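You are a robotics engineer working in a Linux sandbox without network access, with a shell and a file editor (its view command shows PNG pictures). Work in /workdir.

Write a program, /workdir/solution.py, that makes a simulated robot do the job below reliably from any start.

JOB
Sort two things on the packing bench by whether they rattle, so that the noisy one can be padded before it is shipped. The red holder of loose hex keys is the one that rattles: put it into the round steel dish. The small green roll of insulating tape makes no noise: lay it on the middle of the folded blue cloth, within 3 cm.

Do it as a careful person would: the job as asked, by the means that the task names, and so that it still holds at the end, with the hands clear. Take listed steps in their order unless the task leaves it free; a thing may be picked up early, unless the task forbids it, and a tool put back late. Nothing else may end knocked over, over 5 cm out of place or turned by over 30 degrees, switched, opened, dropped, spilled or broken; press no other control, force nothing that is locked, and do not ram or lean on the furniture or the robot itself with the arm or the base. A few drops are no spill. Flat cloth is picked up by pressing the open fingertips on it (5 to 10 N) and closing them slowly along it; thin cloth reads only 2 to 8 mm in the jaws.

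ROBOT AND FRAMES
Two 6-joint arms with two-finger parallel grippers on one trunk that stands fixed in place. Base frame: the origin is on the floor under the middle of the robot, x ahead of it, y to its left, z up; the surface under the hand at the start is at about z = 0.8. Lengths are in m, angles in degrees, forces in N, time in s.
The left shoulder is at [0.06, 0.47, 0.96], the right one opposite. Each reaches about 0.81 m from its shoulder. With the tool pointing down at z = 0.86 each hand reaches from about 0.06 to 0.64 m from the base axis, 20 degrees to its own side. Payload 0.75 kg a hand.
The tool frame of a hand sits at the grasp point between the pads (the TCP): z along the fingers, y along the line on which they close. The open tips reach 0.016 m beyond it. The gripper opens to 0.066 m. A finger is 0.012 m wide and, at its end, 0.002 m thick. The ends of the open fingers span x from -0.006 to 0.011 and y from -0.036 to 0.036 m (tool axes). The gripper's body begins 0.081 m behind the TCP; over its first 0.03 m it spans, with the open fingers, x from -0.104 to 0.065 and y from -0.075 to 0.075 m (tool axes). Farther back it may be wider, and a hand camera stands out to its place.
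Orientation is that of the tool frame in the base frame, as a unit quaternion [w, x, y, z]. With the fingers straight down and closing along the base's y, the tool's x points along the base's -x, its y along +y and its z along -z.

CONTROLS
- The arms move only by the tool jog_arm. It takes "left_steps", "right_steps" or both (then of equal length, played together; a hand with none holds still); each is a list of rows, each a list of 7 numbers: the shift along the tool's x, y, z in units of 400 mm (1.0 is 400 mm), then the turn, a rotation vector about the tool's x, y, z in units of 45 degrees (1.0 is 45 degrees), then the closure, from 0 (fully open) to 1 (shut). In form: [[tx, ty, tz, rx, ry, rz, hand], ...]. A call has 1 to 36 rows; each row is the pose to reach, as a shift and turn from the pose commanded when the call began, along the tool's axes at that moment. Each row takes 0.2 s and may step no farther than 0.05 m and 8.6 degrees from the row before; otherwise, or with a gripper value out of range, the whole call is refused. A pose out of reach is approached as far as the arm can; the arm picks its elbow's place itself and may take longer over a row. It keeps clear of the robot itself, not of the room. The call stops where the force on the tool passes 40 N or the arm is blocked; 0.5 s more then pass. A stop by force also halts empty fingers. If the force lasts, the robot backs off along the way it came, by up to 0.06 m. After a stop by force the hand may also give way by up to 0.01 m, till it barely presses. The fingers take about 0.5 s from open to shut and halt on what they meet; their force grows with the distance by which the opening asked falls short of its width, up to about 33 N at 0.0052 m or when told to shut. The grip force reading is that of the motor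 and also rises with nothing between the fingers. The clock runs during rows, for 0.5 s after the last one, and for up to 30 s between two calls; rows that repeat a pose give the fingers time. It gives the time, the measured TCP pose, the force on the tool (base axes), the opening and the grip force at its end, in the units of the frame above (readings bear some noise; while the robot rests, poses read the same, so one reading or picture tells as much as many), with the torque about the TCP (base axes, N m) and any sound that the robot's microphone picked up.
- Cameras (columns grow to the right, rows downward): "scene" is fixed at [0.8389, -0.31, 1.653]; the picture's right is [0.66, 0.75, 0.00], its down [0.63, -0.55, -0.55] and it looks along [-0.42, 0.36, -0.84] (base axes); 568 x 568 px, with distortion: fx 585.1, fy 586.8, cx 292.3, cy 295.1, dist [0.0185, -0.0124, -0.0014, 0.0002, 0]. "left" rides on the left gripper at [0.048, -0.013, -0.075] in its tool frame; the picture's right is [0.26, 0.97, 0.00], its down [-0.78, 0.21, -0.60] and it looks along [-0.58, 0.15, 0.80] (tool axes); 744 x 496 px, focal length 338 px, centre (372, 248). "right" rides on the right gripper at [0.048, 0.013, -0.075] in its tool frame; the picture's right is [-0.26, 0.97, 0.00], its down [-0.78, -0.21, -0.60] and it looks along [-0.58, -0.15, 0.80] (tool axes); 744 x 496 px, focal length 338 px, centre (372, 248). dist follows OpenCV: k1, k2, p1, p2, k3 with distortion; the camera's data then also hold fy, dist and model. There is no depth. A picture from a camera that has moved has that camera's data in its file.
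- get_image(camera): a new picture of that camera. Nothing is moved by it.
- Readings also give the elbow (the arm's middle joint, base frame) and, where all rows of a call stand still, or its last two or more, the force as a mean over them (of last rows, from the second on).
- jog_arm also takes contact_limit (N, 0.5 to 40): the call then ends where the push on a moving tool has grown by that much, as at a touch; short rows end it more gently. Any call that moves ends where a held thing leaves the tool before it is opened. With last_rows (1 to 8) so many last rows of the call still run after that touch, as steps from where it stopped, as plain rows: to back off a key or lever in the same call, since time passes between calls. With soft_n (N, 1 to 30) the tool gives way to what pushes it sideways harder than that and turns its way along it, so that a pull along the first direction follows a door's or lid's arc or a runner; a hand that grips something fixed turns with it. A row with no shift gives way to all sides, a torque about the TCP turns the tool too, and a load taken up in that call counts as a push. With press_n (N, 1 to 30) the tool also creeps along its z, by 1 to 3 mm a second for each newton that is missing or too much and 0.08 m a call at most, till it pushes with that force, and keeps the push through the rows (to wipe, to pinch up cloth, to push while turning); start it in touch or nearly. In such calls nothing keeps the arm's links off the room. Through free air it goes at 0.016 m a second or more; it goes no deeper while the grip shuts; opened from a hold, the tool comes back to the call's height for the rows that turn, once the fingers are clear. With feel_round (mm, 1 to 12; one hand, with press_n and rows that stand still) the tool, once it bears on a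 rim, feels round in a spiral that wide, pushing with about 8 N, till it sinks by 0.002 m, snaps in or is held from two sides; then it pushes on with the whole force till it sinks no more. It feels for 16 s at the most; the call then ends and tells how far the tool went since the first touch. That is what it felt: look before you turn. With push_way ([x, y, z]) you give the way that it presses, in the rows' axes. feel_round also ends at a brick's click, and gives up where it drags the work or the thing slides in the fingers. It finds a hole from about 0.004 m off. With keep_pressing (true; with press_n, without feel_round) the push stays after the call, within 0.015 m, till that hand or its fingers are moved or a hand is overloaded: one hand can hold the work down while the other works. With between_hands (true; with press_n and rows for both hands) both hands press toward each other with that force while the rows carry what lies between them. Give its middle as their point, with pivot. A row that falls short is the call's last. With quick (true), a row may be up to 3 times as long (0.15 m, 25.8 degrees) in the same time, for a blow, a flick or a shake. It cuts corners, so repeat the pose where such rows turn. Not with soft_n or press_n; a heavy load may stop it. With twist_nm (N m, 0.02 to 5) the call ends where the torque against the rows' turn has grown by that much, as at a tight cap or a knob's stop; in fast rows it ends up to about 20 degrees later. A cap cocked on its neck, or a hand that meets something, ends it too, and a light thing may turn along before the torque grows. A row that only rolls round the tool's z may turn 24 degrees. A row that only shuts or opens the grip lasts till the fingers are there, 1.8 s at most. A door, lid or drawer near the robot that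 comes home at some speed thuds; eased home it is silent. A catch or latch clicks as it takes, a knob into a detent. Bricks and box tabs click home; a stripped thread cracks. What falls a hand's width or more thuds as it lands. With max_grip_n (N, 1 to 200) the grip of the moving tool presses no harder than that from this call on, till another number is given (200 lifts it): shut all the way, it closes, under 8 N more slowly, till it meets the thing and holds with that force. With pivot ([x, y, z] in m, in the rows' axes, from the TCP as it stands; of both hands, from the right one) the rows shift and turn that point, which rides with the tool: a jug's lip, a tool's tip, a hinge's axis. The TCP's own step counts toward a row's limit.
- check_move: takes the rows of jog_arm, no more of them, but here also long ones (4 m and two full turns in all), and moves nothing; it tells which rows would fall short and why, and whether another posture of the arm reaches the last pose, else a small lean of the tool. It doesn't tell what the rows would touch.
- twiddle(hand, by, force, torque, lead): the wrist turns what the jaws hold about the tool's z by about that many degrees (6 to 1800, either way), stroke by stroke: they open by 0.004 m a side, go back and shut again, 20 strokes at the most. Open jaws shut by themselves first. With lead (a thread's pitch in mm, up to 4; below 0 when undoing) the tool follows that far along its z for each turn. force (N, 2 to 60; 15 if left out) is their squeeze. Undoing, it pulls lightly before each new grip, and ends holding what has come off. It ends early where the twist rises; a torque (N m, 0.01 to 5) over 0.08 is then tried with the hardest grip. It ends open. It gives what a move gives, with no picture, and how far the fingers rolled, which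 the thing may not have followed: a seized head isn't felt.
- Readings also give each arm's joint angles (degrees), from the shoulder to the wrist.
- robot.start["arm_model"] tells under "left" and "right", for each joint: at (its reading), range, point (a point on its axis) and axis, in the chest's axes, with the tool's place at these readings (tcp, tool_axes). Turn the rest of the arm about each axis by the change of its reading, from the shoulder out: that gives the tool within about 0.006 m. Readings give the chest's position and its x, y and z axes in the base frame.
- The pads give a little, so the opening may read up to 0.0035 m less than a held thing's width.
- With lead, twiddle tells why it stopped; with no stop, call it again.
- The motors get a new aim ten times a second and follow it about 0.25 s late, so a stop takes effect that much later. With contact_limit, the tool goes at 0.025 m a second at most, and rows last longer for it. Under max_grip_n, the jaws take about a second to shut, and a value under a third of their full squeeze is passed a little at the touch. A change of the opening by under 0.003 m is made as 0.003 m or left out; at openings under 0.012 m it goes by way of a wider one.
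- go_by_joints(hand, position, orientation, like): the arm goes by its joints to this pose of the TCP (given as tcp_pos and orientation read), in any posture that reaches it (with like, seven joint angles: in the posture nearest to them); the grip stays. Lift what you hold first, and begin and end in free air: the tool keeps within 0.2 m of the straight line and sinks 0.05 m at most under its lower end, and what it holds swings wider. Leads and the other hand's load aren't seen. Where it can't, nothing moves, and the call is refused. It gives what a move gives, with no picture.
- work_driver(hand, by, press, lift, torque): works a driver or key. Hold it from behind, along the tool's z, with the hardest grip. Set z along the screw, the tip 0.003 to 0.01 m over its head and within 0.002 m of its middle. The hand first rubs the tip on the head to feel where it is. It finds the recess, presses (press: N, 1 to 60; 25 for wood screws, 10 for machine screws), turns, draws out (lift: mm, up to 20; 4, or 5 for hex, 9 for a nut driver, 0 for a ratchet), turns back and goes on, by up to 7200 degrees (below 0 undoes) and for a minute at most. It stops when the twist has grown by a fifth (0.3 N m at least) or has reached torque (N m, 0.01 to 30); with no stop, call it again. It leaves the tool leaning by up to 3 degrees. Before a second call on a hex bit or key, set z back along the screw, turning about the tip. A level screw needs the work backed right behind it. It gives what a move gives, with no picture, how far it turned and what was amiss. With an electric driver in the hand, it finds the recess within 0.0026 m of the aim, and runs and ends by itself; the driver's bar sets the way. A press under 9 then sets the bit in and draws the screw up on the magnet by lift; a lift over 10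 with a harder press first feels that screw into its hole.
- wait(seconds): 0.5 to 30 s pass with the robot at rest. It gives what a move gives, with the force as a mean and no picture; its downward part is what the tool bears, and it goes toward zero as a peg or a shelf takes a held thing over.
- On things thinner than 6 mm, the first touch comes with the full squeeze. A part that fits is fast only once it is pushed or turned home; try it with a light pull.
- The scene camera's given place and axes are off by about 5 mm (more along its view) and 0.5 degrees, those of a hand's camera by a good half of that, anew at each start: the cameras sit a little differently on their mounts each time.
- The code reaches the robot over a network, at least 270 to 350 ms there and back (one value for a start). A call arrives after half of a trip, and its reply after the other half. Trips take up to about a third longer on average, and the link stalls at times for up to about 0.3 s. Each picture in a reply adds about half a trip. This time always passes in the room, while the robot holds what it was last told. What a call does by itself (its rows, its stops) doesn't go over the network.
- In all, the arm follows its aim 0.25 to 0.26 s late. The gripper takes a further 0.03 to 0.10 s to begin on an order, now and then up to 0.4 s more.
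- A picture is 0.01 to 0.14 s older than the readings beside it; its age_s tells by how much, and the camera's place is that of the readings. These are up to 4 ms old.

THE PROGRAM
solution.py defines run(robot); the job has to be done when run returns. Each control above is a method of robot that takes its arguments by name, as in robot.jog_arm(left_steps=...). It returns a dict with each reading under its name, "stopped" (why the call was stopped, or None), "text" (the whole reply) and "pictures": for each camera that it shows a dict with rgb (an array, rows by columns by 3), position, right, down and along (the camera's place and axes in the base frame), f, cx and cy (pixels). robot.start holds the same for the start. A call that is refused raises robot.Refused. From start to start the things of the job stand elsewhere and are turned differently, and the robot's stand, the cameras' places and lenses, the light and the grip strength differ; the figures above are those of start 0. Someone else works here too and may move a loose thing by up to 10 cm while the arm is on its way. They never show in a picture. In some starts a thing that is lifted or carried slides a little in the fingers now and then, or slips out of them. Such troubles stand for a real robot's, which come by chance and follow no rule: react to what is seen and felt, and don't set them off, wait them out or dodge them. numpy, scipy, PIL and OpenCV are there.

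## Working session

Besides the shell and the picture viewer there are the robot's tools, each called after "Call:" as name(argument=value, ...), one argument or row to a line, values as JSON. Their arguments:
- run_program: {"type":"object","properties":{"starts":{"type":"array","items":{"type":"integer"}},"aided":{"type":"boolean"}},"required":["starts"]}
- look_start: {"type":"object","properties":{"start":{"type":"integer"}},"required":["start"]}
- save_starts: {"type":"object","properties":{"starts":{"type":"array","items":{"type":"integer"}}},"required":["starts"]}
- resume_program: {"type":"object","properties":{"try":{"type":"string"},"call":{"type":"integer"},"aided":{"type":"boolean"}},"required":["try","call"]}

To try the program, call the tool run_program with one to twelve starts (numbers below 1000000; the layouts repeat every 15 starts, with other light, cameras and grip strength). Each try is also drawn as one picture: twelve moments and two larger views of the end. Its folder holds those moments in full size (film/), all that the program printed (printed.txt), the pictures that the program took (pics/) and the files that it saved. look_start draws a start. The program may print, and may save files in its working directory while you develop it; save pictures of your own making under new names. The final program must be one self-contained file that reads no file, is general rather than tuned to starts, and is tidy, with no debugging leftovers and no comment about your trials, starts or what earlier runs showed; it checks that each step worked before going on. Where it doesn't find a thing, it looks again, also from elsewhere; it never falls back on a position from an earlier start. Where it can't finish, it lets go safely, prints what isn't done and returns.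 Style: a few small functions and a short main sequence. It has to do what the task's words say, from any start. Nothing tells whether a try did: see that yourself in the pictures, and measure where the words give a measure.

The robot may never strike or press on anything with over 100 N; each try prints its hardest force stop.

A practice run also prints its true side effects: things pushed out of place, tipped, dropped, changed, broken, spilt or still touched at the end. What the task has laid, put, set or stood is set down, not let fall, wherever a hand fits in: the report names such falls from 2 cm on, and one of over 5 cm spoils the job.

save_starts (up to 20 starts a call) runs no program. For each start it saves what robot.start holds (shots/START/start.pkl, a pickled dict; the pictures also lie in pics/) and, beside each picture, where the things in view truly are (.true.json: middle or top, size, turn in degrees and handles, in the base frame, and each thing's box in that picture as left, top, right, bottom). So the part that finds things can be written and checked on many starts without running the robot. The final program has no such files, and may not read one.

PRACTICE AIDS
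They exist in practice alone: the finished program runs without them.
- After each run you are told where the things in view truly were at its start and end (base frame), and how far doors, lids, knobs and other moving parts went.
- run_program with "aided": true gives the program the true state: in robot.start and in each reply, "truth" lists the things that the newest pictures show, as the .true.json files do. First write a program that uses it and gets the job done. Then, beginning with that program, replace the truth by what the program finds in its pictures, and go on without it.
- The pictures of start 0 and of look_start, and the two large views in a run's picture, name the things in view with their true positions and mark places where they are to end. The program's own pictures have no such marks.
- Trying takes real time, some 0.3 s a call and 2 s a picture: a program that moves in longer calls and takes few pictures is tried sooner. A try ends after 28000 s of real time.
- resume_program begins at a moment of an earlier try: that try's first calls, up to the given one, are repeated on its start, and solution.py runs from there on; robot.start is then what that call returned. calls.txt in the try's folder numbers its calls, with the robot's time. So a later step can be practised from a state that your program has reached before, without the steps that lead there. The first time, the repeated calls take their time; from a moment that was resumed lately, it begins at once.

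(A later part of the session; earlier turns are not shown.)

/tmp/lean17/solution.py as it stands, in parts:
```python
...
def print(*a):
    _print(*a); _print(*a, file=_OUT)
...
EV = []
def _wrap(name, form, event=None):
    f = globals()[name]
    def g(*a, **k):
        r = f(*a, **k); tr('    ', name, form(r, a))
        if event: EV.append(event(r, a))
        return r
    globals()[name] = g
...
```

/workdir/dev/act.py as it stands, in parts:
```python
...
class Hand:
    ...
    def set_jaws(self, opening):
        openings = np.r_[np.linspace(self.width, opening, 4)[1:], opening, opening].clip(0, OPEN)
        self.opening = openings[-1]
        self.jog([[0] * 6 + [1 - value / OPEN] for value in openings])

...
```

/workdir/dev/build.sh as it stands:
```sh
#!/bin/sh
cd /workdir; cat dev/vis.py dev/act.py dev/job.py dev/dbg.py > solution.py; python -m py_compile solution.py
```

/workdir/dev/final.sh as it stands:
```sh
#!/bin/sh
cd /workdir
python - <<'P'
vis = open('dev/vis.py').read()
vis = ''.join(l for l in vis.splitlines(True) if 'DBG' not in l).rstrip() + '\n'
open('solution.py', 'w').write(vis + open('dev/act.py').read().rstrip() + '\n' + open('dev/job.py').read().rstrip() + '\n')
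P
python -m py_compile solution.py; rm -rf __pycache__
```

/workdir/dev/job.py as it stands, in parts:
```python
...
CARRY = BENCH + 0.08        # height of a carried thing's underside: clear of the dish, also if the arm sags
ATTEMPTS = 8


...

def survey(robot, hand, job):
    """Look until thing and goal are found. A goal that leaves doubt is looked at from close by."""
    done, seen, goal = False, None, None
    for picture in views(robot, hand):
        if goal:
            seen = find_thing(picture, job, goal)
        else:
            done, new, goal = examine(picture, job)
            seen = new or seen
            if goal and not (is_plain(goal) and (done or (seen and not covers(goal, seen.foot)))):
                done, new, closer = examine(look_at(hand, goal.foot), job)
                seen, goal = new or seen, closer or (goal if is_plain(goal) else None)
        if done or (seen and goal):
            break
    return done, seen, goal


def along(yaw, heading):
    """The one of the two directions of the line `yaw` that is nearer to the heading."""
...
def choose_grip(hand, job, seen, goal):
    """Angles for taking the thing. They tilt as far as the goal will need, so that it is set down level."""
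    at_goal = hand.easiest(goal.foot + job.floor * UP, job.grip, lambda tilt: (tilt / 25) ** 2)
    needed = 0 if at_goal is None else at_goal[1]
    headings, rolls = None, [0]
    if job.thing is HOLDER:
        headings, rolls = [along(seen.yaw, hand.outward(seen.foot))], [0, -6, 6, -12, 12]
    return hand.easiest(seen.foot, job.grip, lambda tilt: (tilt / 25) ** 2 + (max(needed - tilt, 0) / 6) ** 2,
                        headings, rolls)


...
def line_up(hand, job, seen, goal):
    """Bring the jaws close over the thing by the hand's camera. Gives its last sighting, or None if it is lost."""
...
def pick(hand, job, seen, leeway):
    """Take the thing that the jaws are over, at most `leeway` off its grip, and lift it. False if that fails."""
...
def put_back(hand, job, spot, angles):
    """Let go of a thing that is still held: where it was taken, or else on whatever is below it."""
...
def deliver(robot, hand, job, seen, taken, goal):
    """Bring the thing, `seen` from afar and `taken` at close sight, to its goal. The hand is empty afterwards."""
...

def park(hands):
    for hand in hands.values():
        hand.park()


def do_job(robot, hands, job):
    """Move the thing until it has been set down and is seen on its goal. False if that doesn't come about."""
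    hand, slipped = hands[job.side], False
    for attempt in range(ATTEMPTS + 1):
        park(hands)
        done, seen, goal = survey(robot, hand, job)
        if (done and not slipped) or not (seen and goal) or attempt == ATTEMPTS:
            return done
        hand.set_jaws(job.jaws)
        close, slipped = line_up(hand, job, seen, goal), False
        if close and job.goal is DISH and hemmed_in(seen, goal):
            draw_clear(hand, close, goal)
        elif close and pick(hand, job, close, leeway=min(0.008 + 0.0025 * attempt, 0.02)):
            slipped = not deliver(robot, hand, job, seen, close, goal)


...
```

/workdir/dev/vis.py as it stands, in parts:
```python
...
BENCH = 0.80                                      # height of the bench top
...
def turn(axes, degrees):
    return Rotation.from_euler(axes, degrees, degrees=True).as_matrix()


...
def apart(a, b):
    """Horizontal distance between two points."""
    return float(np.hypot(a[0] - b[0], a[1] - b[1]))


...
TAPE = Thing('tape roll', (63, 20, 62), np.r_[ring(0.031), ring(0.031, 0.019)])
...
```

```bash
cd /workdir && mkdir -p dev/bak27 && cp dev/vis.py dev/act.py dev/job.py dev/bak27/ && python - <<'E'
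s=open('dev/job.py').read()
def rep(a,b):
    global s
    assert s.count(a)==1,a
    s=s.replace(a,b)
rep('''ATTEMPTS = 8
''','''REACH = 0.705               # how far from its shoulder a hand takes a thing with ease
MIDDLE = np.array([0.35, 0.0, BENCH])       # both hands reach well here
ATTEMPTS = 8
''')
rep('''    needed = 0 if at_goal is None else at_goal[1]
''','''    needed = 0 if at_goal is None or hand.side != job.side else at_goal[1]
''')
rep('''def park(hands):
''','''def choose_hand(hands, job, seen):
    """The job's own hand, or the nearer one if the thing lies at the end of its reach."""
    if apart(seen.foot, hands[job.side].shoulder) < REACH:
        return hands[job.side]
    return min(hands.values(), key=lambda hand: apart(seen.foot, hand.shoulder))


def bring_in(hand, job, taken):
    """Set the held thing down nearer to the middle, for the job's own hand."""
    way = (MIDDLE - taken.foot) * [1, 1, 0]
    put_back(hand, job, taken.foot + 0.09 * way / np.linalg.norm(way), hand.angles)


def park(hands):
''')
rep('''    hand, slipped = hands[job.side], False
''','''    slipped = False
''')
rep('''survey(robot, hand, job)
        if (done''','''survey(robot, hands[job.side], job)
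        if (done''')
rep('''            return done
        hand.set_jaws(job.jaws)
''','''            return done
        hand = choose_hand(hands, job, seen)
        hand.set_jaws(job.jaws)
''')
rep('''            slipped = not deliver(robot, hand, job, seen, close, goal)
''','''            if hand.side == job.side:
                slipped = not deliver(robot, hand, job, seen, close, goal)
            else:
                bring_in(hand, job, close)
''')
open('dev/job.py','w').write(s)
E
cat > dev/far.py <<'E'


# ---- test rig: put the tape beyond the right hand's reach before its job begins
_do_job, _FAR = do_job, []
def do_job(robot, hands, job):
    if job.thing is TAPE and not _FAR:
        _FAR.append(1); hand = hands['left']
        park(hands)
        done, seen, goal = survey(robot, hands['right'], job)
        for _ in range(2):
            hand.set_jaws(job.jaws)
            close = line_up(hand, job, seen, goal)
            if close and pick(hand, job, close, 0.012):
                way = turn('z', np.random.default_rng(int(seen.foot[0] * 1e5)).uniform(-25, 25)) @ ((close.foot - hands['right'].shoulder) * [1, 1, 0])
                put_back(hand, job, close.foot + 0.085 * way / np.linalg.norm(way), hand.angles)
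                EV.append('FAR')
                break
    return _do_job(robot, hands, job)
_wrap('bring_in', lambda r, a: r, lambda r, a: 'BRING')
E
sh dev/build.sh; cat dev/far.py >> solution.py; python -m py_compile solution.py; tail -32 dev/job.py
```

```text
        hand.park()


def do_job(robot, hands, job):
    """Move the thing until it has been set down and is seen on its goal. False if that doesn't come about."""
    slipped = False
    for attempt in range(ATTEMPTS + 1):
        park(hands)
        done, seen, goal = survey(robot, hands[job.side], job)
        if (done and not slipped) or not (seen and goal) or attempt == ATTEMPTS:
            return done
        hand = choose_hand(hands, job, seen)
        hand.set_jaws(job.jaws)
        close, slipped = line_up(hand, job, seen, goal), False
        if close and job.goal is DISH and hemmed_in(seen, goal):
            draw_clear(hand, close, goal)
        elif close and pick(hand, job, close, leeway=min(0.008 + 0.0025 * attempt, 0.02)):
            if hand.side == job.side:
                slipped = not deliver(robot, hand, job, seen, close, goal)
            else:
                bring_in(hand, job, close)


def run(robot):
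    readings = dict(robot.start)
    hands = {side: Hand(robot, readings, side) for side in ('left', 'right')}
    for job in JOBS:
        do_job(robot, hands, job)
    undone = [job for job in JOBS if not do_job(robot, hands, job)]     # both have to hold at the end
    park(hands)
    for job in undone:
        print(f'Not done: the {job.thing.name} is not seen in its place, the {job.goal.name}.')
```

Call:
run_program(
  starts=[220,221,223,224,235,236,238,239],
  aided=true,
)

```text
start 220: the program ran to its end; ended at 386 s after 189 calls; force stops 0; side effects: none; picture: runs/028_start220/film.png
truly, at the start (base frame, m): hex key set middle [0.312, 0.187, 0.814], turned 120.0 degrees; steel parts dish middle [0.737, 0.216, 0.821], turned -174.0 degrees; insulating tape middle [0.529, 0.013, 0.809], turned -169.0 degrees; folded cleaning cloth middle [0.485, -0.174, 0.81], turned 76.0 degrees; tare key middle [0.695, -0.275, 0.85], slid to -0.0 (shut 0.0, open 0.002)
truly, at the end (base frame, m): hex key set middle [0.744, 0.222, 0.828], turned 163.0 degrees; steel parts dish middle [0.739, 0.218, 0.821], turned -170.0 degrees; insulating tape middle [0.477, -0.173, 0.83], turned 142.0 degrees; folded cleaning cloth middle [0.485, -0.174, 0.81], turned 76.0 degrees; shipping label middle [0.59, -0.54, 0.801], turned -85.0 degrees
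truly, parts that move: tare key slides from 0 (shut) to 2 (open) mm: -0 at the start, -0 to -0 on the way, -0 at the end
S grip36 grip39 lined picked down . S+ L S grip33 lined picked down FAR L S grip30 lined picked down BRING L S grip39 lined picked down . L S+ S+ L S+ | pics 29 calls 189 t 386.2

start 221: the program ran to its end; ended at 327 s after 164 calls; force stops 0; side effects: none; picture: runs/028_start221/film.png
truly, at the start (base frame, m): hex key set middle [0.443, 0.222, 0.814], turned -61.0 degrees; steel parts dish middle [0.679, 0.201, 0.821], turned -2.0 degrees; insulating tape middle [0.504, 0.006, 0.809], turned 147.0 degrees; folded cleaning cloth middle [0.34, -0.12, 0.81], turned -7.0 degrees; tare key middle [0.645, -0.275, 0.85], slid to -0.0 (shut 0.0, open 0.002)
truly, at the end (base frame, m): hex key set middle [0.677, 0.202, 0.828], turned -22.0 degrees; steel parts dish middle [0.679, 0.201, 0.821], turned -2.0 degrees; insulating tape middle [0.344, -0.117, 0.83], turned 134.0 degrees; folded cleaning cloth middle [0.339, -0.119, 0.81], turned -7.0 degrees; tare key middle [0.645, -0.275, 0.85], slid to -0.0 (shut 0.0, open 0.002); shipping label middle [0.63, -0.53, 0.801], turned -94.0 degrees
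truly, parts that move: tare key slides from 0 (shut) to 2 (open) mm: -0 at the start, -0 to -0 on the way, -0 at the end
S grip33 lined picked down . S+ S grip27 lined picked down FAR S grip27 lined picked down BRING S grip39 lined picked down . S+ S+ S+ | pics 26 calls 164 t 323.1

start 223: the program ran to its end; ended at 342 s after 170 calls; force stops 0; side effects: none; picture: runs/028_start223/film.png
truly, at the start (base frame, m): hex key set middle [0.498, 0.189, 0.814], turned -46.0 degrees; steel parts dish middle [0.715, 0.172, 0.821], turned 143.0 degrees; insulating tape middle [0.41, 0.084, 0.809], turned -156.0 degrees; folded cleaning cloth middle [0.449, -0.159, 0.81], turned 107.0 degrees
truly, at the end (base frame, m): hex key set middle [0.711, 0.165, 0.828], turned -30.0 degrees; steel parts dish middle [0.715, 0.169, 0.821], turned 139.0 degrees; insulating tape middle [0.442, -0.163, 0.83], turned 176.0 degrees; folded cleaning cloth middle [0.445, -0.163, 0.81], turned 108.0 degrees
truly, parts that move: tare key slides from 0 (shut) to 2 (open) mm: -0 at the start, -0 to -0 on the way, -0 at the end
S grip39 grip33 lined picked down . S+ S grip0 lined picked down FAR S grip0 lined picked down BRING S grip30 lined picked down . S+ S+ S+ | pics 24 calls 170 t 337.9

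start 224: the program ran to its end; ended at 324 s after 161 calls; force stops 0; side effects: none; picture: runs/028_start224/film.png
truly, at the start (base frame, m): hex key set middle [0.328, 0.055, 0.814], turned 178.0 degrees; steel parts dish middle [0.563, 0.272, 0.821], turned 173.0 degrees; insulating tape middle [0.465, 0.075, 0.809], turned -35.0 degrees; folded cleaning cloth middle [0.458, -0.127, 0.81], turned -94.0 degrees; tare key middle [0.645, -0.275, 0.85], slid to -0.0 (shut 0.0, open 0.002)
truly, at the end (base frame, m): hex key set middle [0.563, 0.27, 0.828], turned 157.0 degrees; steel parts dish middle [0.563, 0.272, 0.821], turned 173.0 degrees; insulating tape middle [0.458, -0.128, 0.83], turned -46.0 degrees; folded cleaning cloth middle [0.458, -0.127, 0.81], turned -94.0 degrees; shipping label middle [0.54, -0.54, 0.801], turned -85.0 degrees; tare key middle [0.645, -0.275, 0.85], slid to -0.0 (shut 0.0, open 0.002); shipping label middle [0.63, -0.53, 0.801], turned -94.0 degrees
truly, parts that move: tare key slides from 0 (shut) to 2 (open) mm: -0 at the start, -0 to -0 on the way, -0 at the end
S grip0 lined picked down . S+ S grip9 lined picked down FAR S grip12 lined picked down BRING S grip39 lined picked down . S+ S+ S+ | pics 22 calls 161 t 320.4

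start 235: the program ran to its end; ended at 434 s after 217 calls; force stops 0; side effects: none; picture: runs/028_start235/film.png
truly, at the start (base frame, m): hex key set middle [0.312, 0.187, 0.814], turned 120.0 degrees; steel parts dish middle [0.737, 0.216, 0.821], turned -174.0 degrees; insulating tape middle [0.529, 0.013, 0.809], turned -169.0 degrees; folded cleaning cloth middle [0.485, -0.174, 0.81], turned 76.0 degrees; tare key middle [0.695, -0.275, 0.85], slid to -0.0 (shut 0.0, open 0.002)
truly, at the end (base frame, m): hex key set middle [0.743, 0.22, 0.832], turned 158.0 degrees; steel parts dish middle [0.737, 0.216, 0.821], turned -174.0 degrees; insulating tape middle [0.488, -0.175, 0.83], turned 171.0 degrees; folded cleaning cloth middle [0.485, -0.174, 0.81], turned 76.0 degrees; shipping label middle [0.59, -0.54, 0.801], turned -85.0 degrees
truly, parts that move: tare key slides from 0 (shut) to 2 (open) mm: -0 at the start, -0 to -0 on the way, -0 at the end
S grip36 lined picked SLIP UNDELIVERED S grip39 side picked down . S+ S grip33 lined NOPICK grip33 lined picked down FAR S grip39 lined picked down BRING S grip42 lined picked down . S+ S+ S+ | pics 32 calls 217 t 430.3

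start 236: the program ran to its end; ended at 339 s after 162 calls; force stops 0; side effects: none; picture: runs/028_start236/film.png
truly, at the start (base frame, m): hex key set middle [0.443, 0.222, 0.814], turned -61.0 degrees; steel parts dish middle [0.679, 0.201, 0.821], turned -2.0 degrees; insulating tape middle [0.504, 0.006, 0.809], turned 147.0 degrees; folded cleaning cloth middle [0.34, -0.12, 0.81], turned -7.0 degrees
truly, at the end (base frame, m): hex key set middle [0.679, 0.206, 0.828], turned -21.0 degrees; steel parts dish middle [0.679, 0.201, 0.821], turned -2.0 degrees; insulating tape middle [0.338, -0.121, 0.83], turned 130.0 degrees; folded cleaning cloth middle [0.34, -0.12, 0.81], turned -7.0 degrees; tare key middle [0.645, -0.275, 0.85], slid to -0.0 (shut 0.0, open 0.002)
truly, parts that move: tare key slides from 0 (shut) to 2 (open) mm: -0 at the start, -0 to -0 on the way, -0 at the end
S grip33 lined picked down . S+ L S grip33 lined picked down FAR S grip21 lined picked down BRING S grip33 lined picked down . S+ S+ S+ | pics 24 calls 162 t 333.7

start 238: the program ran to its end; ended at 336 s after 159 calls; force stops 0; side effects: none; picture: runs/028_start238/film.png
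truly, at the start (base frame, m): hex key set middle [0.498, 0.189, 0.814], turned -46.0 degrees; steel parts dish middle [0.715, 0.172, 0.821], turned 143.0 degrees; insulating tape middle [0.41, 0.084, 0.809], turned -156.0 degrees; folded cleaning cloth middle [0.449, -0.159, 0.81], turned 107.0 degrees
truly, at the end (base frame, m): hex key set middle [0.719, 0.17, 0.828], turned -26.0 degrees; steel parts dish middle [0.715, 0.172, 0.821], turned 142.0 degrees; insulating tape middle [0.444, -0.159, 0.83], turned 178.0 degrees; folded cleaning cloth middle [0.445, -0.159, 0.81], turned 107.0 degrees
truly, parts that move: tare key slides from 0 (shut) to 2 (open) mm: -0 at the start, -0 to -0 on the way, -0 at the end
S grip39 lined picked down . S+ S grip0 lined picked down FAR S grip0 lined picked down BRING S grip33 lined picked down . S+ S+ S+ | pics 23 calls 159 t 330.1

start 239: the program ran to its end; ended at 322 s after 158 calls; force stops 0; side effects: none; picture: runs/028_start239/film.png
truly, at the start (base frame, m): hex key set middle [0.328, 0.055, 0.814], turned 178.0 degrees; steel parts dish middle [0.563, 0.272, 0.821], turned 173.0 degrees; insulating tape middle [0.465, 0.075, 0.809], turned -35.0 degrees; folded cleaning cloth middle [0.458, -0.127, 0.81], turned -94.0 degrees
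truly, at the end (base frame, m): hex key set middle [0.568, 0.269, 0.828], turned 157.0 degrees; steel parts dish middle [0.563, 0.272, 0.821], turned 173.0 degrees; insulating tape middle [0.463, -0.124, 0.83], turned -49.0 degrees; folded cleaning cloth middle [0.458, -0.127, 0.81], turned -94.0 degrees; tare key middle [0.645, -0.275, 0.85], slid to -0.0 (shut 0.0, open 0.002); shipping label middle [0.63, -0.53, 0.801], turned -94.0 degrees
truly, parts that move: tare key slides from 0 (shut) to 2 (open) mm: -0 at the start, -0 to -0 on the way, -0 at the end
S grip0 lined picked down . S+ S grip6 lined picked down FAR S grip0 lined picked down BRING S grip36 lined picked down . S+ S+ S+ | pics 23 calls 158 t 317.9
```

```bash
cd /workdir && sh dev/final.sh && cp solution.py dev/final_v2.py && md5sum solution.py && awk 'length>120' solution.py; grep -n -i "dbg\|truth\|open(\|pickle\|print\|trial\|start [0-9]" solution.py; diff dev/final_v1.py solution.py; python - <<'E'
import ast,re
src=open('/workdir/solution.py').read(); t=ast.parse(src)
names=[n.name for n in ast.walk(t) if isinstance(n,ast.FunctionDef)]+[x.id for n in t.body if isinstance(n,ast.Assign) for x in n.targets if isinstance(x,ast.Name)]+[a.asname or a.name for n in t.body if isinstance(n,(ast.Import,ast.ImportFrom)) for a in n.names]
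print('unused:',[n for n in names if len(re.findall(r'\b'+n+r'\b',src))<2])
E
```

```text
43b29328f0c94b6ab41870fc04d71469  solution.py
805:        print(f'Not done: the {job.thing.name} is not seen in its place, the {job.goal.name}.')
510a511,512
> REACH = 0.705               # how far from its shoulder a hand takes a thing with ease
> MIDDLE = np.array([0.35, 0.0, BENCH])       # both hands reach well here
603c605
<     needed = 0 if at_goal is None else at_goal[1]
---
>     needed = 0 if at_goal is None or hand.side != job.side else at_goal[1]
756a759,771
> def choose_hand(hands, job, seen):
>     """The job's own hand, or the nearer one if the thing lies at the end of its reach."""
>     if apart(seen.foot, hands[job.side].shoulder) < REACH:
>         return hands[job.side]
>     return min(hands.values(), key=lambda hand: apart(seen.foot, hand.shoulder))
> 
> 
> def bring_in(hand, job, taken):
>     """Set the held thing down nearer to the middle, for the job's own hand."""
>     way = (MIDDLE - taken.foot) * [1, 1, 0]
>     put_back(hand, job, taken.foot + 0.09 * way / np.linalg.norm(way), hand.angles)
> 
> 
764c779
<     hand, slipped = hands[job.side], False
---
>     slipped = False
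767c782
<         done, seen, goal = survey(robot, hand, job)
---
>         done, seen, goal = survey(robot, hands[job.side], job)
769a785
>         hand = choose_hand(hands, job, seen)
775c791,794
<             slipped = not deliver(robot, hand, job, seen, close, goal)
---
>             if hand.side == job.side:
>                 slipped = not deliver(robot, hand, job, seen, close, goal)
>             else:
>                 bring_in(hand, job, close)
unused: ['run']
```

Call:
run_program(
  starts=[30000,30001,30002,30003,30004,30005,30006,30007,30008,30009,30010,30011],
)

```text
start 30000: the program ran to its end; ended at 171 s after 83 calls; force stops 0; side effects: none; picture: runs/029_start30000/film.png
truly, at the start (base frame, m): hex key set middle [0.375, 0.106, 0.814], turned -51.0 degrees; steel parts dish middle [0.565, 0.213, 0.821], turned -47.0 degrees; insulating tape middle [0.334, -0.113, 0.809], turned 151.0 degrees; folded cleaning cloth middle [0.564, -0.161, 0.81], turned 175.0 degrees
truly, at the end (base frame, m): hex key set middle [0.566, 0.207, 0.828], turned -27.0 degrees; steel parts dish middle [0.565, 0.213, 0.821], turned -47.0 degrees; insulating tape middle [0.559, -0.163, 0.83], turned 133.0 degrees; folded cleaning cloth middle [0.563, -0.164, 0.81], turned 176.0 degrees; pen middle [0.58, 0.55, 0.805], turned -96.0 degrees
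truly, parts that move: tare key slides from 0 (shut) to 2 (open) mm: -0 at the start, -0 to -0 on the way, -0 at the end

start 30001: the program ran to its end; ended at 195 s after 98 calls; force stops 0; side effects: none; picture: runs/029_start30001/film.png
truly, at the start (base frame, m): hex key set middle [0.353, 0.154, 0.814], turned 135.0 degrees; steel parts dish middle [0.597, 0.078, 0.821], turned 138.0 degrees; insulating tape middle [0.257, -0.053, 0.809], turned 160.0 degrees; folded cleaning cloth middle [0.363, -0.236, 0.81], turned 180.0 degrees
truly, at the end (base frame, m): hex key set middle [0.591, 0.08, 0.828], turned 147.0 degrees; steel parts dish middle [0.597, 0.078, 0.821], turned 138.0 degrees; insulating tape middle [0.364, -0.238, 0.83], turned 143.0 degrees; folded cleaning cloth middle [0.363, -0.236, 0.81], turned 180.0 degrees; tare key middle [0.645, -0.375, 0.85], slid to -0.0 (shut 0.0, open 0.002); shipping label middle [0.54, -0.64, 0.801], turned -85.0 degrees
truly, parts that move: tare key slides from 0 (shut) to 2 (open) mm: -0 at the start, -0 to -0 on the way, -0 at the end

start 30002: the program ran to its end; ended at 196 s after 95 calls; force stops 0; side effects: none; picture: runs/029_start30002/film.png
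truly, at the start (base frame, m): hex key set middle [0.399, 0.179, 0.814], turned 130.0 degrees; steel parts dish middle [0.613, 0.207, 0.821], turned -151.0 degrees; insulating tape middle [0.271, -0.017, 0.809], turned 113.0 degrees; folded cleaning cloth middle [0.382, -0.21, 0.81], turned -171.0 degrees; tare key middle [0.645, -0.375, 0.85], slid to -0.0 (shut 0.0, open 0.002)
truly, at the end (base frame, m): hex key set middle [0.618, 0.211, 0.828], turned 157.0 degrees; steel parts dish middle [0.613, 0.207, 0.821], turned -151.0 degrees; insulating tape middle [0.381, -0.21, 0.83], turned 88.0 degrees; folded cleaning cloth middle [0.38, -0.212, 0.81], turned -171.0 degrees; pen middle [0.53, 0.5, 0.805], turned -96.0 degrees; tare key middle [0.645, -0.375, 0.85], slid to -0.0 (shut 0.0, open 0.002); marker pen middle [0.6, 0.48, 0.809], turned -82.0 degrees; shipping label middle [0.54, -0.64, 0.801], turned -85.0 degrees
truly, parts that move: tare key slides from 0 (shut) to 2 (open) mm: -0 at the start, -0 to -0 on the way, -0 at the end

start 30003: the program ran to its end; ended at 172 s after 83 calls; force stops 0; side effects: none; picture: runs/029_start30003/film.png
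truly, at the start (base frame, m): hex key set middle [0.34, 0.128, 0.814], turned -151.0 degrees; steel parts dish middle [0.522, 0.142, 0.821], turned 62.0 degrees; insulating tape middle [0.472, -0.059, 0.809], turned 155.0 degrees; folded cleaning cloth middle [0.415, -0.219, 0.81], turned 170.0 degrees; tare key middle [0.695, -0.325, 0.85], slid to -0.0 (shut 0.0, open 0.002)
truly, at the end (base frame, m): hex key set middle [0.521, 0.14, 0.828], turned 141.0 degrees; steel parts dish middle [0.522, 0.142, 0.821], turned 63.0 degrees; insulating tape middle [0.412, -0.22, 0.83], turned 149.0 degrees; folded cleaning cloth middle [0.415, -0.219, 0.81], turned 170.0 degrees; shipping label middle [0.59, -0.59, 0.801], turned -85.0 degrees
truly, parts that move: tare key slides from 0 (shut) to 2 (open) mm: -0 at the start, -0 to -0 on the way, -0 at the end

start 30004: the program ran to its end; ended at 175 s after 85 calls; force stops 0; side effects: none; picture: runs/029_start30004/film.png
truly, at the start (base frame, m): hex key set middle [0.442, 0.153, 0.814], turned 89.0 degrees; steel parts dish middle [0.688, 0.132, 0.821], turned -103.0 degrees; insulating tape middle [0.323, 0.055, 0.809], turned -111.0 degrees; folded cleaning cloth middle [0.544, -0.085, 0.81], turned -21.0 degrees
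truly, at the end (base frame, m): hex key set middle [0.693, 0.133, 0.828], turned 152.0 degrees; steel parts dish middle [0.688, 0.132, 0.821], turned -102.0 degrees; insulating tape middle [0.542, -0.086, 0.83], turned -134.0 degrees; folded cleaning cloth middle [0.542, -0.087, 0.81], turned -21.0 degrees; shipping label middle [0.59, -0.59, 0.801], turned -85.0 degrees
truly, parts that move: tare key slides from 0 (shut) to 2 (open) mm: -0 at the start, -0 to -0 on the way, -0 at the end

start 30005: the program ran to its end; ended at 201 s after 100 calls; force stops 0; side effects: none; picture: runs/029_start30005/film.png
truly, at the start (base frame, m): hex key set middle [0.261, 0.172, 0.814], turned -22.0 degrees; steel parts dish middle [0.617, 0.161, 0.821], turned 154.0 degrees; insulating tape middle [0.354, 0.063, 0.809], turned 160.0 degrees; folded cleaning cloth middle [0.361, -0.226, 0.81], turned 77.0 degrees; tare key middle [0.645, -0.275, 0.85], slid to -0.0 (shut 0.0, open 0.002)
truly, at the end (base frame, m): hex key set middle [0.621, 0.168, 0.828], turned -30.0 degrees; steel parts dish middle [0.617, 0.161, 0.821], turned 154.0 degrees; insulating tape middle [0.363, -0.227, 0.83], turned 140.0 degrees; folded cleaning cloth middle [0.361, -0.226, 0.81], turned 77.0 degrees; shipping label middle [0.54, -0.54, 0.801], turned -85.0 degrees; tare key middle [0.645, -0.275, 0.85], slid to -0.0 (shut 0.0, open 0.002); shipping label middle [0.63, -0.53, 0.801], turned -94.0 degrees
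truly, parts that move: tare key slides from 0 (shut) to 2 (open) mm: -0 at the start, -0 to -0 on the way, -0 at the end

start 30006: the program ran to its end; ended at 211 s after 103 calls; force stops 0; side effects: none; picture: runs/029_start30006/film.png
truly, at the start (base frame, m): hex key set middle [0.399, 0.158, 0.814], turned -147.0 degrees; steel parts dish middle [0.572, 0.123, 0.821], turned 22.0 degrees; insulating tape middle [0.532, -0.061, 0.809], turned 0.0 degrees; folded cleaning cloth middle [0.481, -0.335, 0.81], turned 110.0 degrees
truly, at the end (base frame, m): hex key set middle [0.579, 0.125, 0.828], turned 148.0 degrees; steel parts dish middle [0.573, 0.125, 0.821], turned 20.0 degrees; insulating tape middle [0.477, -0.339, 0.83], turned -23.0 degrees; folded cleaning cloth middle [0.481, -0.335, 0.81], turned 110.0 degrees; shipping label middle [0.59, -0.59, 0.801], turned -85.0 degrees
truly, parts that move: tare key slides from 0 (shut) to 2 (open) mm: -0 at the start, -0 to -0 on the way, -0 at the end

start 30007: the program ran to its end; ended at 167 s after 83 calls; force stops 0; side effects: none; picture: runs/029_start30007/film.png
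truly, at the start (base frame, m): hex key set middle [0.278, 0.157, 0.814], turned -57.0 degrees; steel parts dish middle [0.607, 0.11, 0.821], turned 33.0 degrees; insulating tape middle [0.297, -0.021, 0.809], turned 90.0 degrees; folded cleaning cloth middle [0.467, -0.335, 0.81], turned -140.0 degrees; tare key middle [0.645, -0.325, 0.85], slid to -0.0 (shut 0.0, open 0.002)
truly, at the end (base frame, m): hex key set middle [0.609, 0.109, 0.828], turned -35.0 degrees; steel parts dish middle [0.607, 0.11, 0.821], turned 33.0 degrees; insulating tape middle [0.464, -0.341, 0.83], turned 41.0 degrees; folded cleaning cloth middle [0.462, -0.338, 0.81], turned -140.0 degrees; shipping label middle [0.54, -0.59, 0.801], turned -85.0 degrees; tare key middle [0.645, -0.325, 0.85], slid to -0.0 (shut 0.0, open 0.002)
truly, parts that move: tare key slides from 0 (shut) to 2 (open) mm: -0 at the start, -0 to -0 on the way, -0 at the end

start 30008: the program ran to its end; ended at 193 s after 96 calls; force stops 0; side effects: none; picture: runs/029_start30008/film.png
truly, at the start (base frame, m): hex key set middle [0.326, 0.253, 0.814], turned 159.0 degrees; steel parts dish middle [0.512, 0.21, 0.821], turned -161.0 degrees; insulating tape middle [0.348, -0.015, 0.809], turned -109.0 degrees; folded cleaning cloth middle [0.51, -0.118, 0.81], turned -18.0 degrees; marker pen middle [0.65, 0.58, 0.809], turned -82.0 degrees
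truly, at the end (base frame, m): hex key set middle [0.507, 0.206, 0.828], turned 144.0 degrees; steel parts dish middle [0.512, 0.21, 0.821], turned -160.0 degrees; insulating tape middle [0.512, -0.117, 0.83], turned -111.0 degrees; folded cleaning cloth middle [0.509, -0.118, 0.81], turned -18.0 degrees; shipping label middle [0.59, -0.54, 0.801], turned -85.0 degrees
truly, parts that move: tare key slides from 0 (shut) to 2 (open) mm: -0 at the start, -0 to -0 on the way, -0 at the end

start 30009: the program ran to its end; ended at 184 s after 93 calls; force stops 0; side effects: none; picture: runs/029_start30009/film.png
truly, at the start (base frame, m): hex key set middle [0.315, 0.213, 0.814], turned -57.0 degrees; steel parts dish middle [0.557, 0.274, 0.821], turned 24.0 degrees; insulating tape middle [0.325, -0.01, 0.809], turned 5.0 degrees; folded cleaning cloth middle [0.38, -0.222, 0.81], turned 104.0 degrees
truly, at the end (base frame, m): hex key set middle [0.56, 0.276, 0.828], turned -20.0 degrees; steel parts dish middle [0.557, 0.274, 0.821], turned 24.0 degrees; insulating tape middle [0.38, -0.23, 0.83], turned -23.0 degrees; folded cleaning cloth middle [0.379, -0.227, 0.81], turned 104.0 degrees; shipping label middle [0.59, -0.59, 0.801], turned -85.0 degrees
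truly, parts that move: tare key slides from 0 (shut) to 2 (open) mm: -0 at the start, -0 to -0 on the way, -0 at the end

start 30010: the program ran to its end; ended at 175 s after 86 calls; force stops 0; side effects: none; picture: runs/029_start30010/film.png
truly, at the start (base frame, m): hex key set middle [0.312, 0.187, 0.814], turned 120.0 degrees; steel parts dish middle [0.737, 0.216, 0.821], turned -174.0 degrees; insulating tape middle [0.529, 0.013, 0.809], turned -169.0 degrees; folded cleaning cloth middle [0.485, -0.174, 0.81], turned 76.0 degrees
truly, at the end (base frame, m): hex key set middle [0.744, 0.219, 0.828], turned 158.0 degrees; steel parts dish middle [0.739, 0.215, 0.821], turned -174.0 degrees; insulating tape middle [0.479, -0.176, 0.83], turned 176.0 degrees; folded cleaning cloth middle [0.485, -0.174, 0.81], turned 76.0 degrees; shipping label middle [0.59, -0.54, 0.801], turned -85.0 degrees
truly, parts that move: tare key slides from 0 (shut) to 2 (open) mm: -0 at the start, -0 to -0 on the way, -0 at the end

start 30011: the program ran to its end; ended at 176 s after 89 calls; force stops 0; side effects: none; picture: runs/029_start30011/film.png
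truly, at the start (base frame, m): hex key set middle [0.443, 0.222, 0.814], turned -61.0 degrees; steel parts dish middle [0.679, 0.201, 0.821], turned -2.0 degrees; insulating tape middle [0.504, 0.006, 0.809], turned 147.0 degrees; folded cleaning cloth middle [0.34, -0.12, 0.81], turned -7.0 degrees
truly, at the end (base frame, m): hex key set middle [0.68, 0.207, 0.828], turned -21.0 degrees; steel parts dish middle [0.679, 0.201, 0.821], turned -2.0 degrees; insulating tape middle [0.336, -0.117, 0.83], turned 140.0 degrees; folded cleaning cloth middle [0.34, -0.12, 0.81], turned -7.0 degrees; pen middle [0.53, 0.6, 0.805], turned -96.0 degrees; tare key middle [0.645, -0.275, 0.85], slid to -0.0 (shut 0.0, open 0.002)
truly, parts that move: tare key slides from 0 (shut) to 2 (open) mm: -0 at the start, -0 to -0 on the way, -0 at the end
```

Call:
run_program(
  starts=[30012,30013,30014,451500,451501,451502,451503,451504,451505,451506,451507,451508],
)

```text
start 30012: the program ran to its end; ended at 200 s after 95 calls; force stops 0; side effects: none; picture: runs/030_start30012/film.png
truly, at the start (base frame, m): hex key set middle [0.371, 0.115, 0.814], turned -61.0 degrees; steel parts dish middle [0.685, 0.298, 0.821], turned 41.0 degrees; insulating tape middle [0.403, -0.026, 0.809], turned 159.0 degrees; folded cleaning cloth middle [0.575, -0.1, 0.81], turned -14.0 degrees
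truly, at the end (base frame, m): hex key set middle [0.685, 0.305, 0.828], turned -14.0 degrees; steel parts dish middle [0.685, 0.298, 0.821], turned 41.0 degrees; insulating tape middle [0.573, -0.102, 0.83], turned 143.0 degrees; folded cleaning cloth middle [0.574, -0.101, 0.81], turned -14.0 degrees
truly, parts that move: tare key slides from 0 (shut) to 2 (open) mm: -0 at the start, -0 to -0 on the way, -0 at the end

start 30013: the program ran to its end; ended at 196 s after 93 calls; force stops 0; side effects: none; picture: runs/030_start30013/film.png
truly, at the start (base frame, m): hex key set middle [0.498, 0.189, 0.814], turned -46.0 degrees; steel parts dish middle [0.715, 0.172, 0.821], turned 143.0 degrees; insulating tape middle [0.41, 0.084, 0.809], turned -156.0 degrees; folded cleaning cloth middle [0.449, -0.159, 0.81], turned 107.0 degrees
truly, at the end (base frame, m): hex key set middle [0.716, 0.173, 0.828], turned -26.0 degrees; steel parts dish middle [0.715, 0.172, 0.821], turned 143.0 degrees; insulating tape middle [0.445, -0.161, 0.83], turned 165.0 degrees; folded cleaning cloth middle [0.446, -0.161, 0.81], turned 107.0 degrees
truly, parts that move: tare key slides from 0 (shut) to 2 (open) mm: -0 at the start, -0 to -0 on the way, -0 at the end

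start 30014: the program ran to its end; ended at 178 s after 89 calls; force stops 0; side effects: none; picture: runs/030_start30014/film.png
truly, at the start (base frame, m): hex key set middle [0.328, 0.055, 0.814], turned 178.0 degrees; steel parts dish middle [0.563, 0.272, 0.821], turned 173.0 degrees; insulating tape middle [0.465, 0.075, 0.809], turned -35.0 degrees; folded cleaning cloth middle [0.458, -0.127, 0.81], turned -94.0 degrees; tare key middle [0.645, -0.275, 0.85], slid to -0.0 (shut 0.0, open 0.002)
truly, at the end (base frame, m): hex key set middle [0.561, 0.264, 0.828], turned 156.0 degrees; steel parts dish middle [0.563, 0.272, 0.821], turned 173.0 degrees; insulating tape middle [0.457, -0.128, 0.83], turned -65.0 degrees; folded cleaning cloth middle [0.457, -0.128, 0.81], turned -94.0 degrees; shipping label middle [0.54, -0.54, 0.801], turned -85.0 degrees; tare key middle [0.645, -0.275, 0.85], slid to -0.0 (shut 0.0, open 0.002); shipping label middle [0.63, -0.53, 0.801], turned -94.0 degrees
truly, parts that move: tare key slides from 0 (shut) to 2 (open) mm: -0 at the start, -0 to -0 on the way, -0 at the end

start 451500: the program ran to its end; ended at 236 s after 115 calls; force stops 0; side effects: none; picture: runs/030_start451500/film.png
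truly, at the start (base frame, m): hex key set middle [0.375, 0.106, 0.814], turned -51.0 degrees; steel parts dish middle [0.565, 0.213, 0.821], turned -47.0 degrees; insulating tape middle [0.334, -0.113, 0.809], turned 151.0 degrees; folded cleaning cloth middle [0.564, -0.161, 0.81], turned 175.0 degrees
truly, at the end (base frame, m): hex key set middle [0.567, 0.214, 0.828], turned -26.0 degrees; steel parts dish middle [0.565, 0.213, 0.821], turned -47.0 degrees; insulating tape middle [0.562, -0.163, 0.83], turned 130.0 degrees; folded cleaning cloth middle [0.565, -0.162, 0.81], turned 175.0 degrees; shipping label middle [0.59, -0.59, 0.801], turned -85.0 degrees
truly, parts that move: tare key slides from 0 (shut) to 2 (open) mm: -0 at the start, -0 to -0 on the way, -0 at the end

start 451501: the program ran to its end; ended at 199 s after 95 calls; force stops 0; side effects: none; picture: runs/030_start451501/film.png
truly, at the start (base frame, m): hex key set middle [0.353, 0.154, 0.814], turned 134.0 degrees; steel parts dish middle [0.597, 0.078, 0.821], turned 138.0 degrees; insulating tape middle [0.257, -0.053, 0.809], turned 160.0 degrees; folded cleaning cloth middle [0.363, -0.236, 0.81], turned 179.0 degrees; tare key middle [0.645, -0.375, 0.85], slid to -0.0 (shut 0.0, open 0.002)
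truly, at the end (base frame, m): hex key set middle [0.591, 0.081, 0.828], turned 145.0 degrees; steel parts dish middle [0.597, 0.078, 0.821], turned 138.0 degrees; insulating tape middle [0.365, -0.24, 0.83], turned 134.0 degrees; folded cleaning cloth middle [0.363, -0.236, 0.81], turned 179.0 degrees; tare key middle [0.645, -0.375, 0.85], slid to -0.0 (shut 0.0, open 0.002); shipping label middle [0.54, -0.64, 0.801], turned -85.0 degrees
truly, parts that move: tare key slides from 0 (shut) to 2 (open) mm: -0 at the start, -0 to -0 on the way, -0 at the end

start 451502: the program ran to its end; ended at 171 s after 84 calls; force stops 0; side effects: none; picture: runs/030_start451502/film.png
truly, at the start (base frame, m): hex key set middle [0.399, 0.179, 0.814], turned 131.0 degrees; steel parts dish middle [0.613, 0.207, 0.821], turned -151.0 degrees; insulating tape middle [0.271, -0.017, 0.809], turned 113.0 degrees; folded cleaning cloth middle [0.382, -0.21, 0.81], turned -171.0 degrees; tare key middle [0.645, -0.375, 0.85], slid to -0.0 (shut 0.0, open 0.002)
truly, at the end (base frame, m): hex key set middle [0.618, 0.209, 0.828], turned 156.0 degrees; steel parts dish middle [0.613, 0.207, 0.821], turned -151.0 degrees; insulating tape middle [0.384, -0.211, 0.83], turned 88.0 degrees; folded cleaning cloth middle [0.382, -0.21, 0.81], turned -171.0 degrees; pen middle [0.53, 0.5, 0.805], turned -96.0 degrees; marker pen middle [0.6, 0.48, 0.809], turned -82.0 degrees; tare key middle [0.645, -0.375, 0.85], slid to -0.0 (shut 0.0, open 0.002); shipping label middle [0.54, -0.64, 0.801], turned -85.0 degrees
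truly, parts that move: tare key slides from 0 (shut) to 2 (open) mm: -0 at the start, -0 to -0 on the way, -0 at the end

start 451503: the program ran to its end; ended at 169 s after 83 calls; force stops 0; side effects: none; picture: runs/030_start451503/film.png
truly, at the start (base frame, m): hex key set middle [0.34, 0.128, 0.814], turned -151.0 degrees; steel parts dish middle [0.522, 0.142, 0.821], turned 62.0 degrees; insulating tape middle [0.472, -0.059, 0.809], turned 155.0 degrees; folded cleaning cloth middle [0.415, -0.219, 0.81], turned 170.0 degrees; tare key middle [0.695, -0.325, 0.85], slid to -0.0 (shut 0.0, open 0.002)
truly, at the end (base frame, m): hex key set middle [0.519, 0.141, 0.828], turned 140.0 degrees; steel parts dish middle [0.522, 0.142, 0.821], turned 63.0 degrees; insulating tape middle [0.414, -0.218, 0.83], turned 142.0 degrees; folded cleaning cloth middle [0.415, -0.219, 0.81], turned 170.0 degrees; shipping label middle [0.59, -0.59, 0.801], turned -85.0 degrees
truly, parts that move: tare key slides from 0 (shut) to 2 (open) mm: -0 at the start, -0 to -0 on the way, -0 at the end

start 451504: the program ran to its end; ended at 201 s after 95 calls; force stops 0; side effects: none; picture: runs/030_start451504/film.png
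truly, at the start (base frame, m): hex key set middle [0.442, 0.153, 0.814], turned 89.0 degrees; steel parts dish middle [0.688, 0.132, 0.821], turned -103.0 degrees; insulating tape middle [0.323, 0.055, 0.809], turned -111.0 degrees; folded cleaning cloth middle [0.544, -0.085, 0.81], turned -21.0 degrees
truly, at the end (base frame, m): hex key set middle [0.695, 0.132, 0.828], turned 152.0 degrees; steel parts dish middle [0.69, 0.131, 0.821], turned -103.0 degrees; insulating tape middle [0.541, -0.085, 0.83], turned -134.0 degrees; folded cleaning cloth middle [0.543, -0.086, 0.81], turned -21.0 degrees; shipping label middle [0.59, -0.59, 0.801], turned -85.0 degrees; tare key middle [0.695, -0.325, 0.85], slid to -0.0 (shut 0.0, open 0.002)
truly, parts that move: tare key slides from 0 (shut) to 2 (open) mm: -0 at the start, -0 to -0 on the way, -0 at the end

start 451505: the program ran to its end; ended at 171 s after 86 calls; force stops 0; side effects: none; picture: runs/030_start451505/film.png
truly, at the start (base frame, m): hex key set middle [0.261, 0.172, 0.814], turned -22.0 degrees; steel parts dish middle [0.617, 0.161, 0.821], turned 154.0 degrees; insulating tape middle [0.354, 0.063, 0.809], turned 160.0 degrees; folded cleaning cloth middle [0.361, -0.226, 0.81], turned 77.0 degrees; tare key middle [0.645, -0.275, 0.85], slid to -0.0 (shut 0.0, open 0.002)
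truly, at the end (base frame, m): hex key set middle [0.621, 0.161, 0.828], turned -31.0 degrees; steel parts dish middle [0.617, 0.161, 0.821], turned 154.0 degrees; insulating tape middle [0.359, -0.234, 0.83], turned 136.0 degrees; folded cleaning cloth middle [0.359, -0.228, 0.81], turned 77.0 degrees; tare key middle [0.645, -0.275, 0.85], slid to -0.0 (shut 0.0, open 0.002); shipping label middle [0.63, -0.53, 0.801], turned -94.0 degrees
truly, parts that move: tare key slides from 0 (shut) to 2 (open) mm: -0 at the start, -0 to -0 on the way, -0 at the end

start 451506: the program ran to its end; ended at 171 s after 86 calls; force stops 0; side effects: none; picture: runs/030_start451506/film.png
truly, at the start (base frame, m): hex key set middle [0.399, 0.158, 0.814], turned -147.0 degrees; steel parts dish middle [0.572, 0.123, 0.821], turned 22.0 degrees; insulating tape middle [0.532, -0.061, 0.809], turned 0.0 degrees; folded cleaning cloth middle [0.481, -0.335, 0.81], turned 110.0 degrees; tare key middle [0.695, -0.325, 0.85], slid to -0.0 (shut 0.0, open 0.002)
truly, at the end (base frame, m): hex key set middle [0.579, 0.128, 0.828], turned 148.0 degrees; steel parts dish middle [0.572, 0.123, 0.821], turned 22.0 degrees; insulating tape middle [0.478, -0.336, 0.83], turned -13.0 degrees; folded cleaning cloth middle [0.481, -0.335, 0.81], turned 110.0 degrees; shipping label middle [0.59, -0.59, 0.801], turned -85.0 degrees
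truly, parts that move: tare key slides from 0 (shut) to 2 (open) mm: -0 at the start, -0 to -0 on the way, -0 at the end

start 451507: the program ran to its end; ended at 224 s after 108 calls; force stops 0; side effects: none; picture: runs/030_start451507/film.png
truly, at the start (base frame, m): hex key set middle [0.278, 0.157, 0.814], turned -57.0 degrees; steel parts dish middle [0.607, 0.11, 0.821], turned 33.0 degrees; insulating tape middle [0.297, -0.021, 0.809], turned 90.0 degrees; folded cleaning cloth middle [0.467, -0.335, 0.81], turned -140.0 degrees; tare key middle [0.645, -0.325, 0.85], slid to -0.0 (shut 0.0, open 0.002)
truly, at the end (base frame, m): hex key set middle [0.61, 0.108, 0.828], turned -35.0 degrees; steel parts dish middle [0.607, 0.11, 0.821], turned 33.0 degrees; insulating tape middle [0.467, -0.337, 0.83], turned 44.0 degrees; folded cleaning cloth middle [0.467, -0.335, 0.81], turned -140.0 degrees; shipping label middle [0.54, -0.59, 0.801], turned -85.0 degrees; tare key middle [0.645, -0.325, 0.85], slid to -0.0 (shut 0.0, open 0.002)
truly, parts that move: tare key slides from 0 (shut) to 2 (open) mm: -0 at the start, -0 to -0 on the way, -0 at the end

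start 451508: the program ran to its end; ended at 235 s after 121 calls; force stops 0; side effects: none; picture: runs/030_start451508/film.png
truly, at the start (base frame, m): hex key set middle [0.326, 0.253, 0.814], turned 159.0 degrees; steel parts dish middle [0.512, 0.21, 0.821], turned -161.0 degrees; insulating tape middle [0.348, -0.015, 0.809], turned -109.0 degrees; folded cleaning cloth middle [0.51, -0.118, 0.81], turned -18.0 degrees
truly, at the end (base frame, m): hex key set middle [0.513, 0.205, 0.828], turned 145.0 degrees; steel parts dish middle [0.512, 0.21, 0.821], turned -160.0 degrees; insulating tape middle [0.513, -0.119, 0.83], turned -122.0 degrees; folded cleaning cloth middle [0.51, -0.118, 0.81], turned -18.0 degrees; shipping label middle [0.59, -0.54, 0.801], turned -85.0 degrees
truly, parts that move: tare key slides from 0 (shut) to 2 (open) mm: -0 at the start, -0 to -0 on the way, -0 at the end
```

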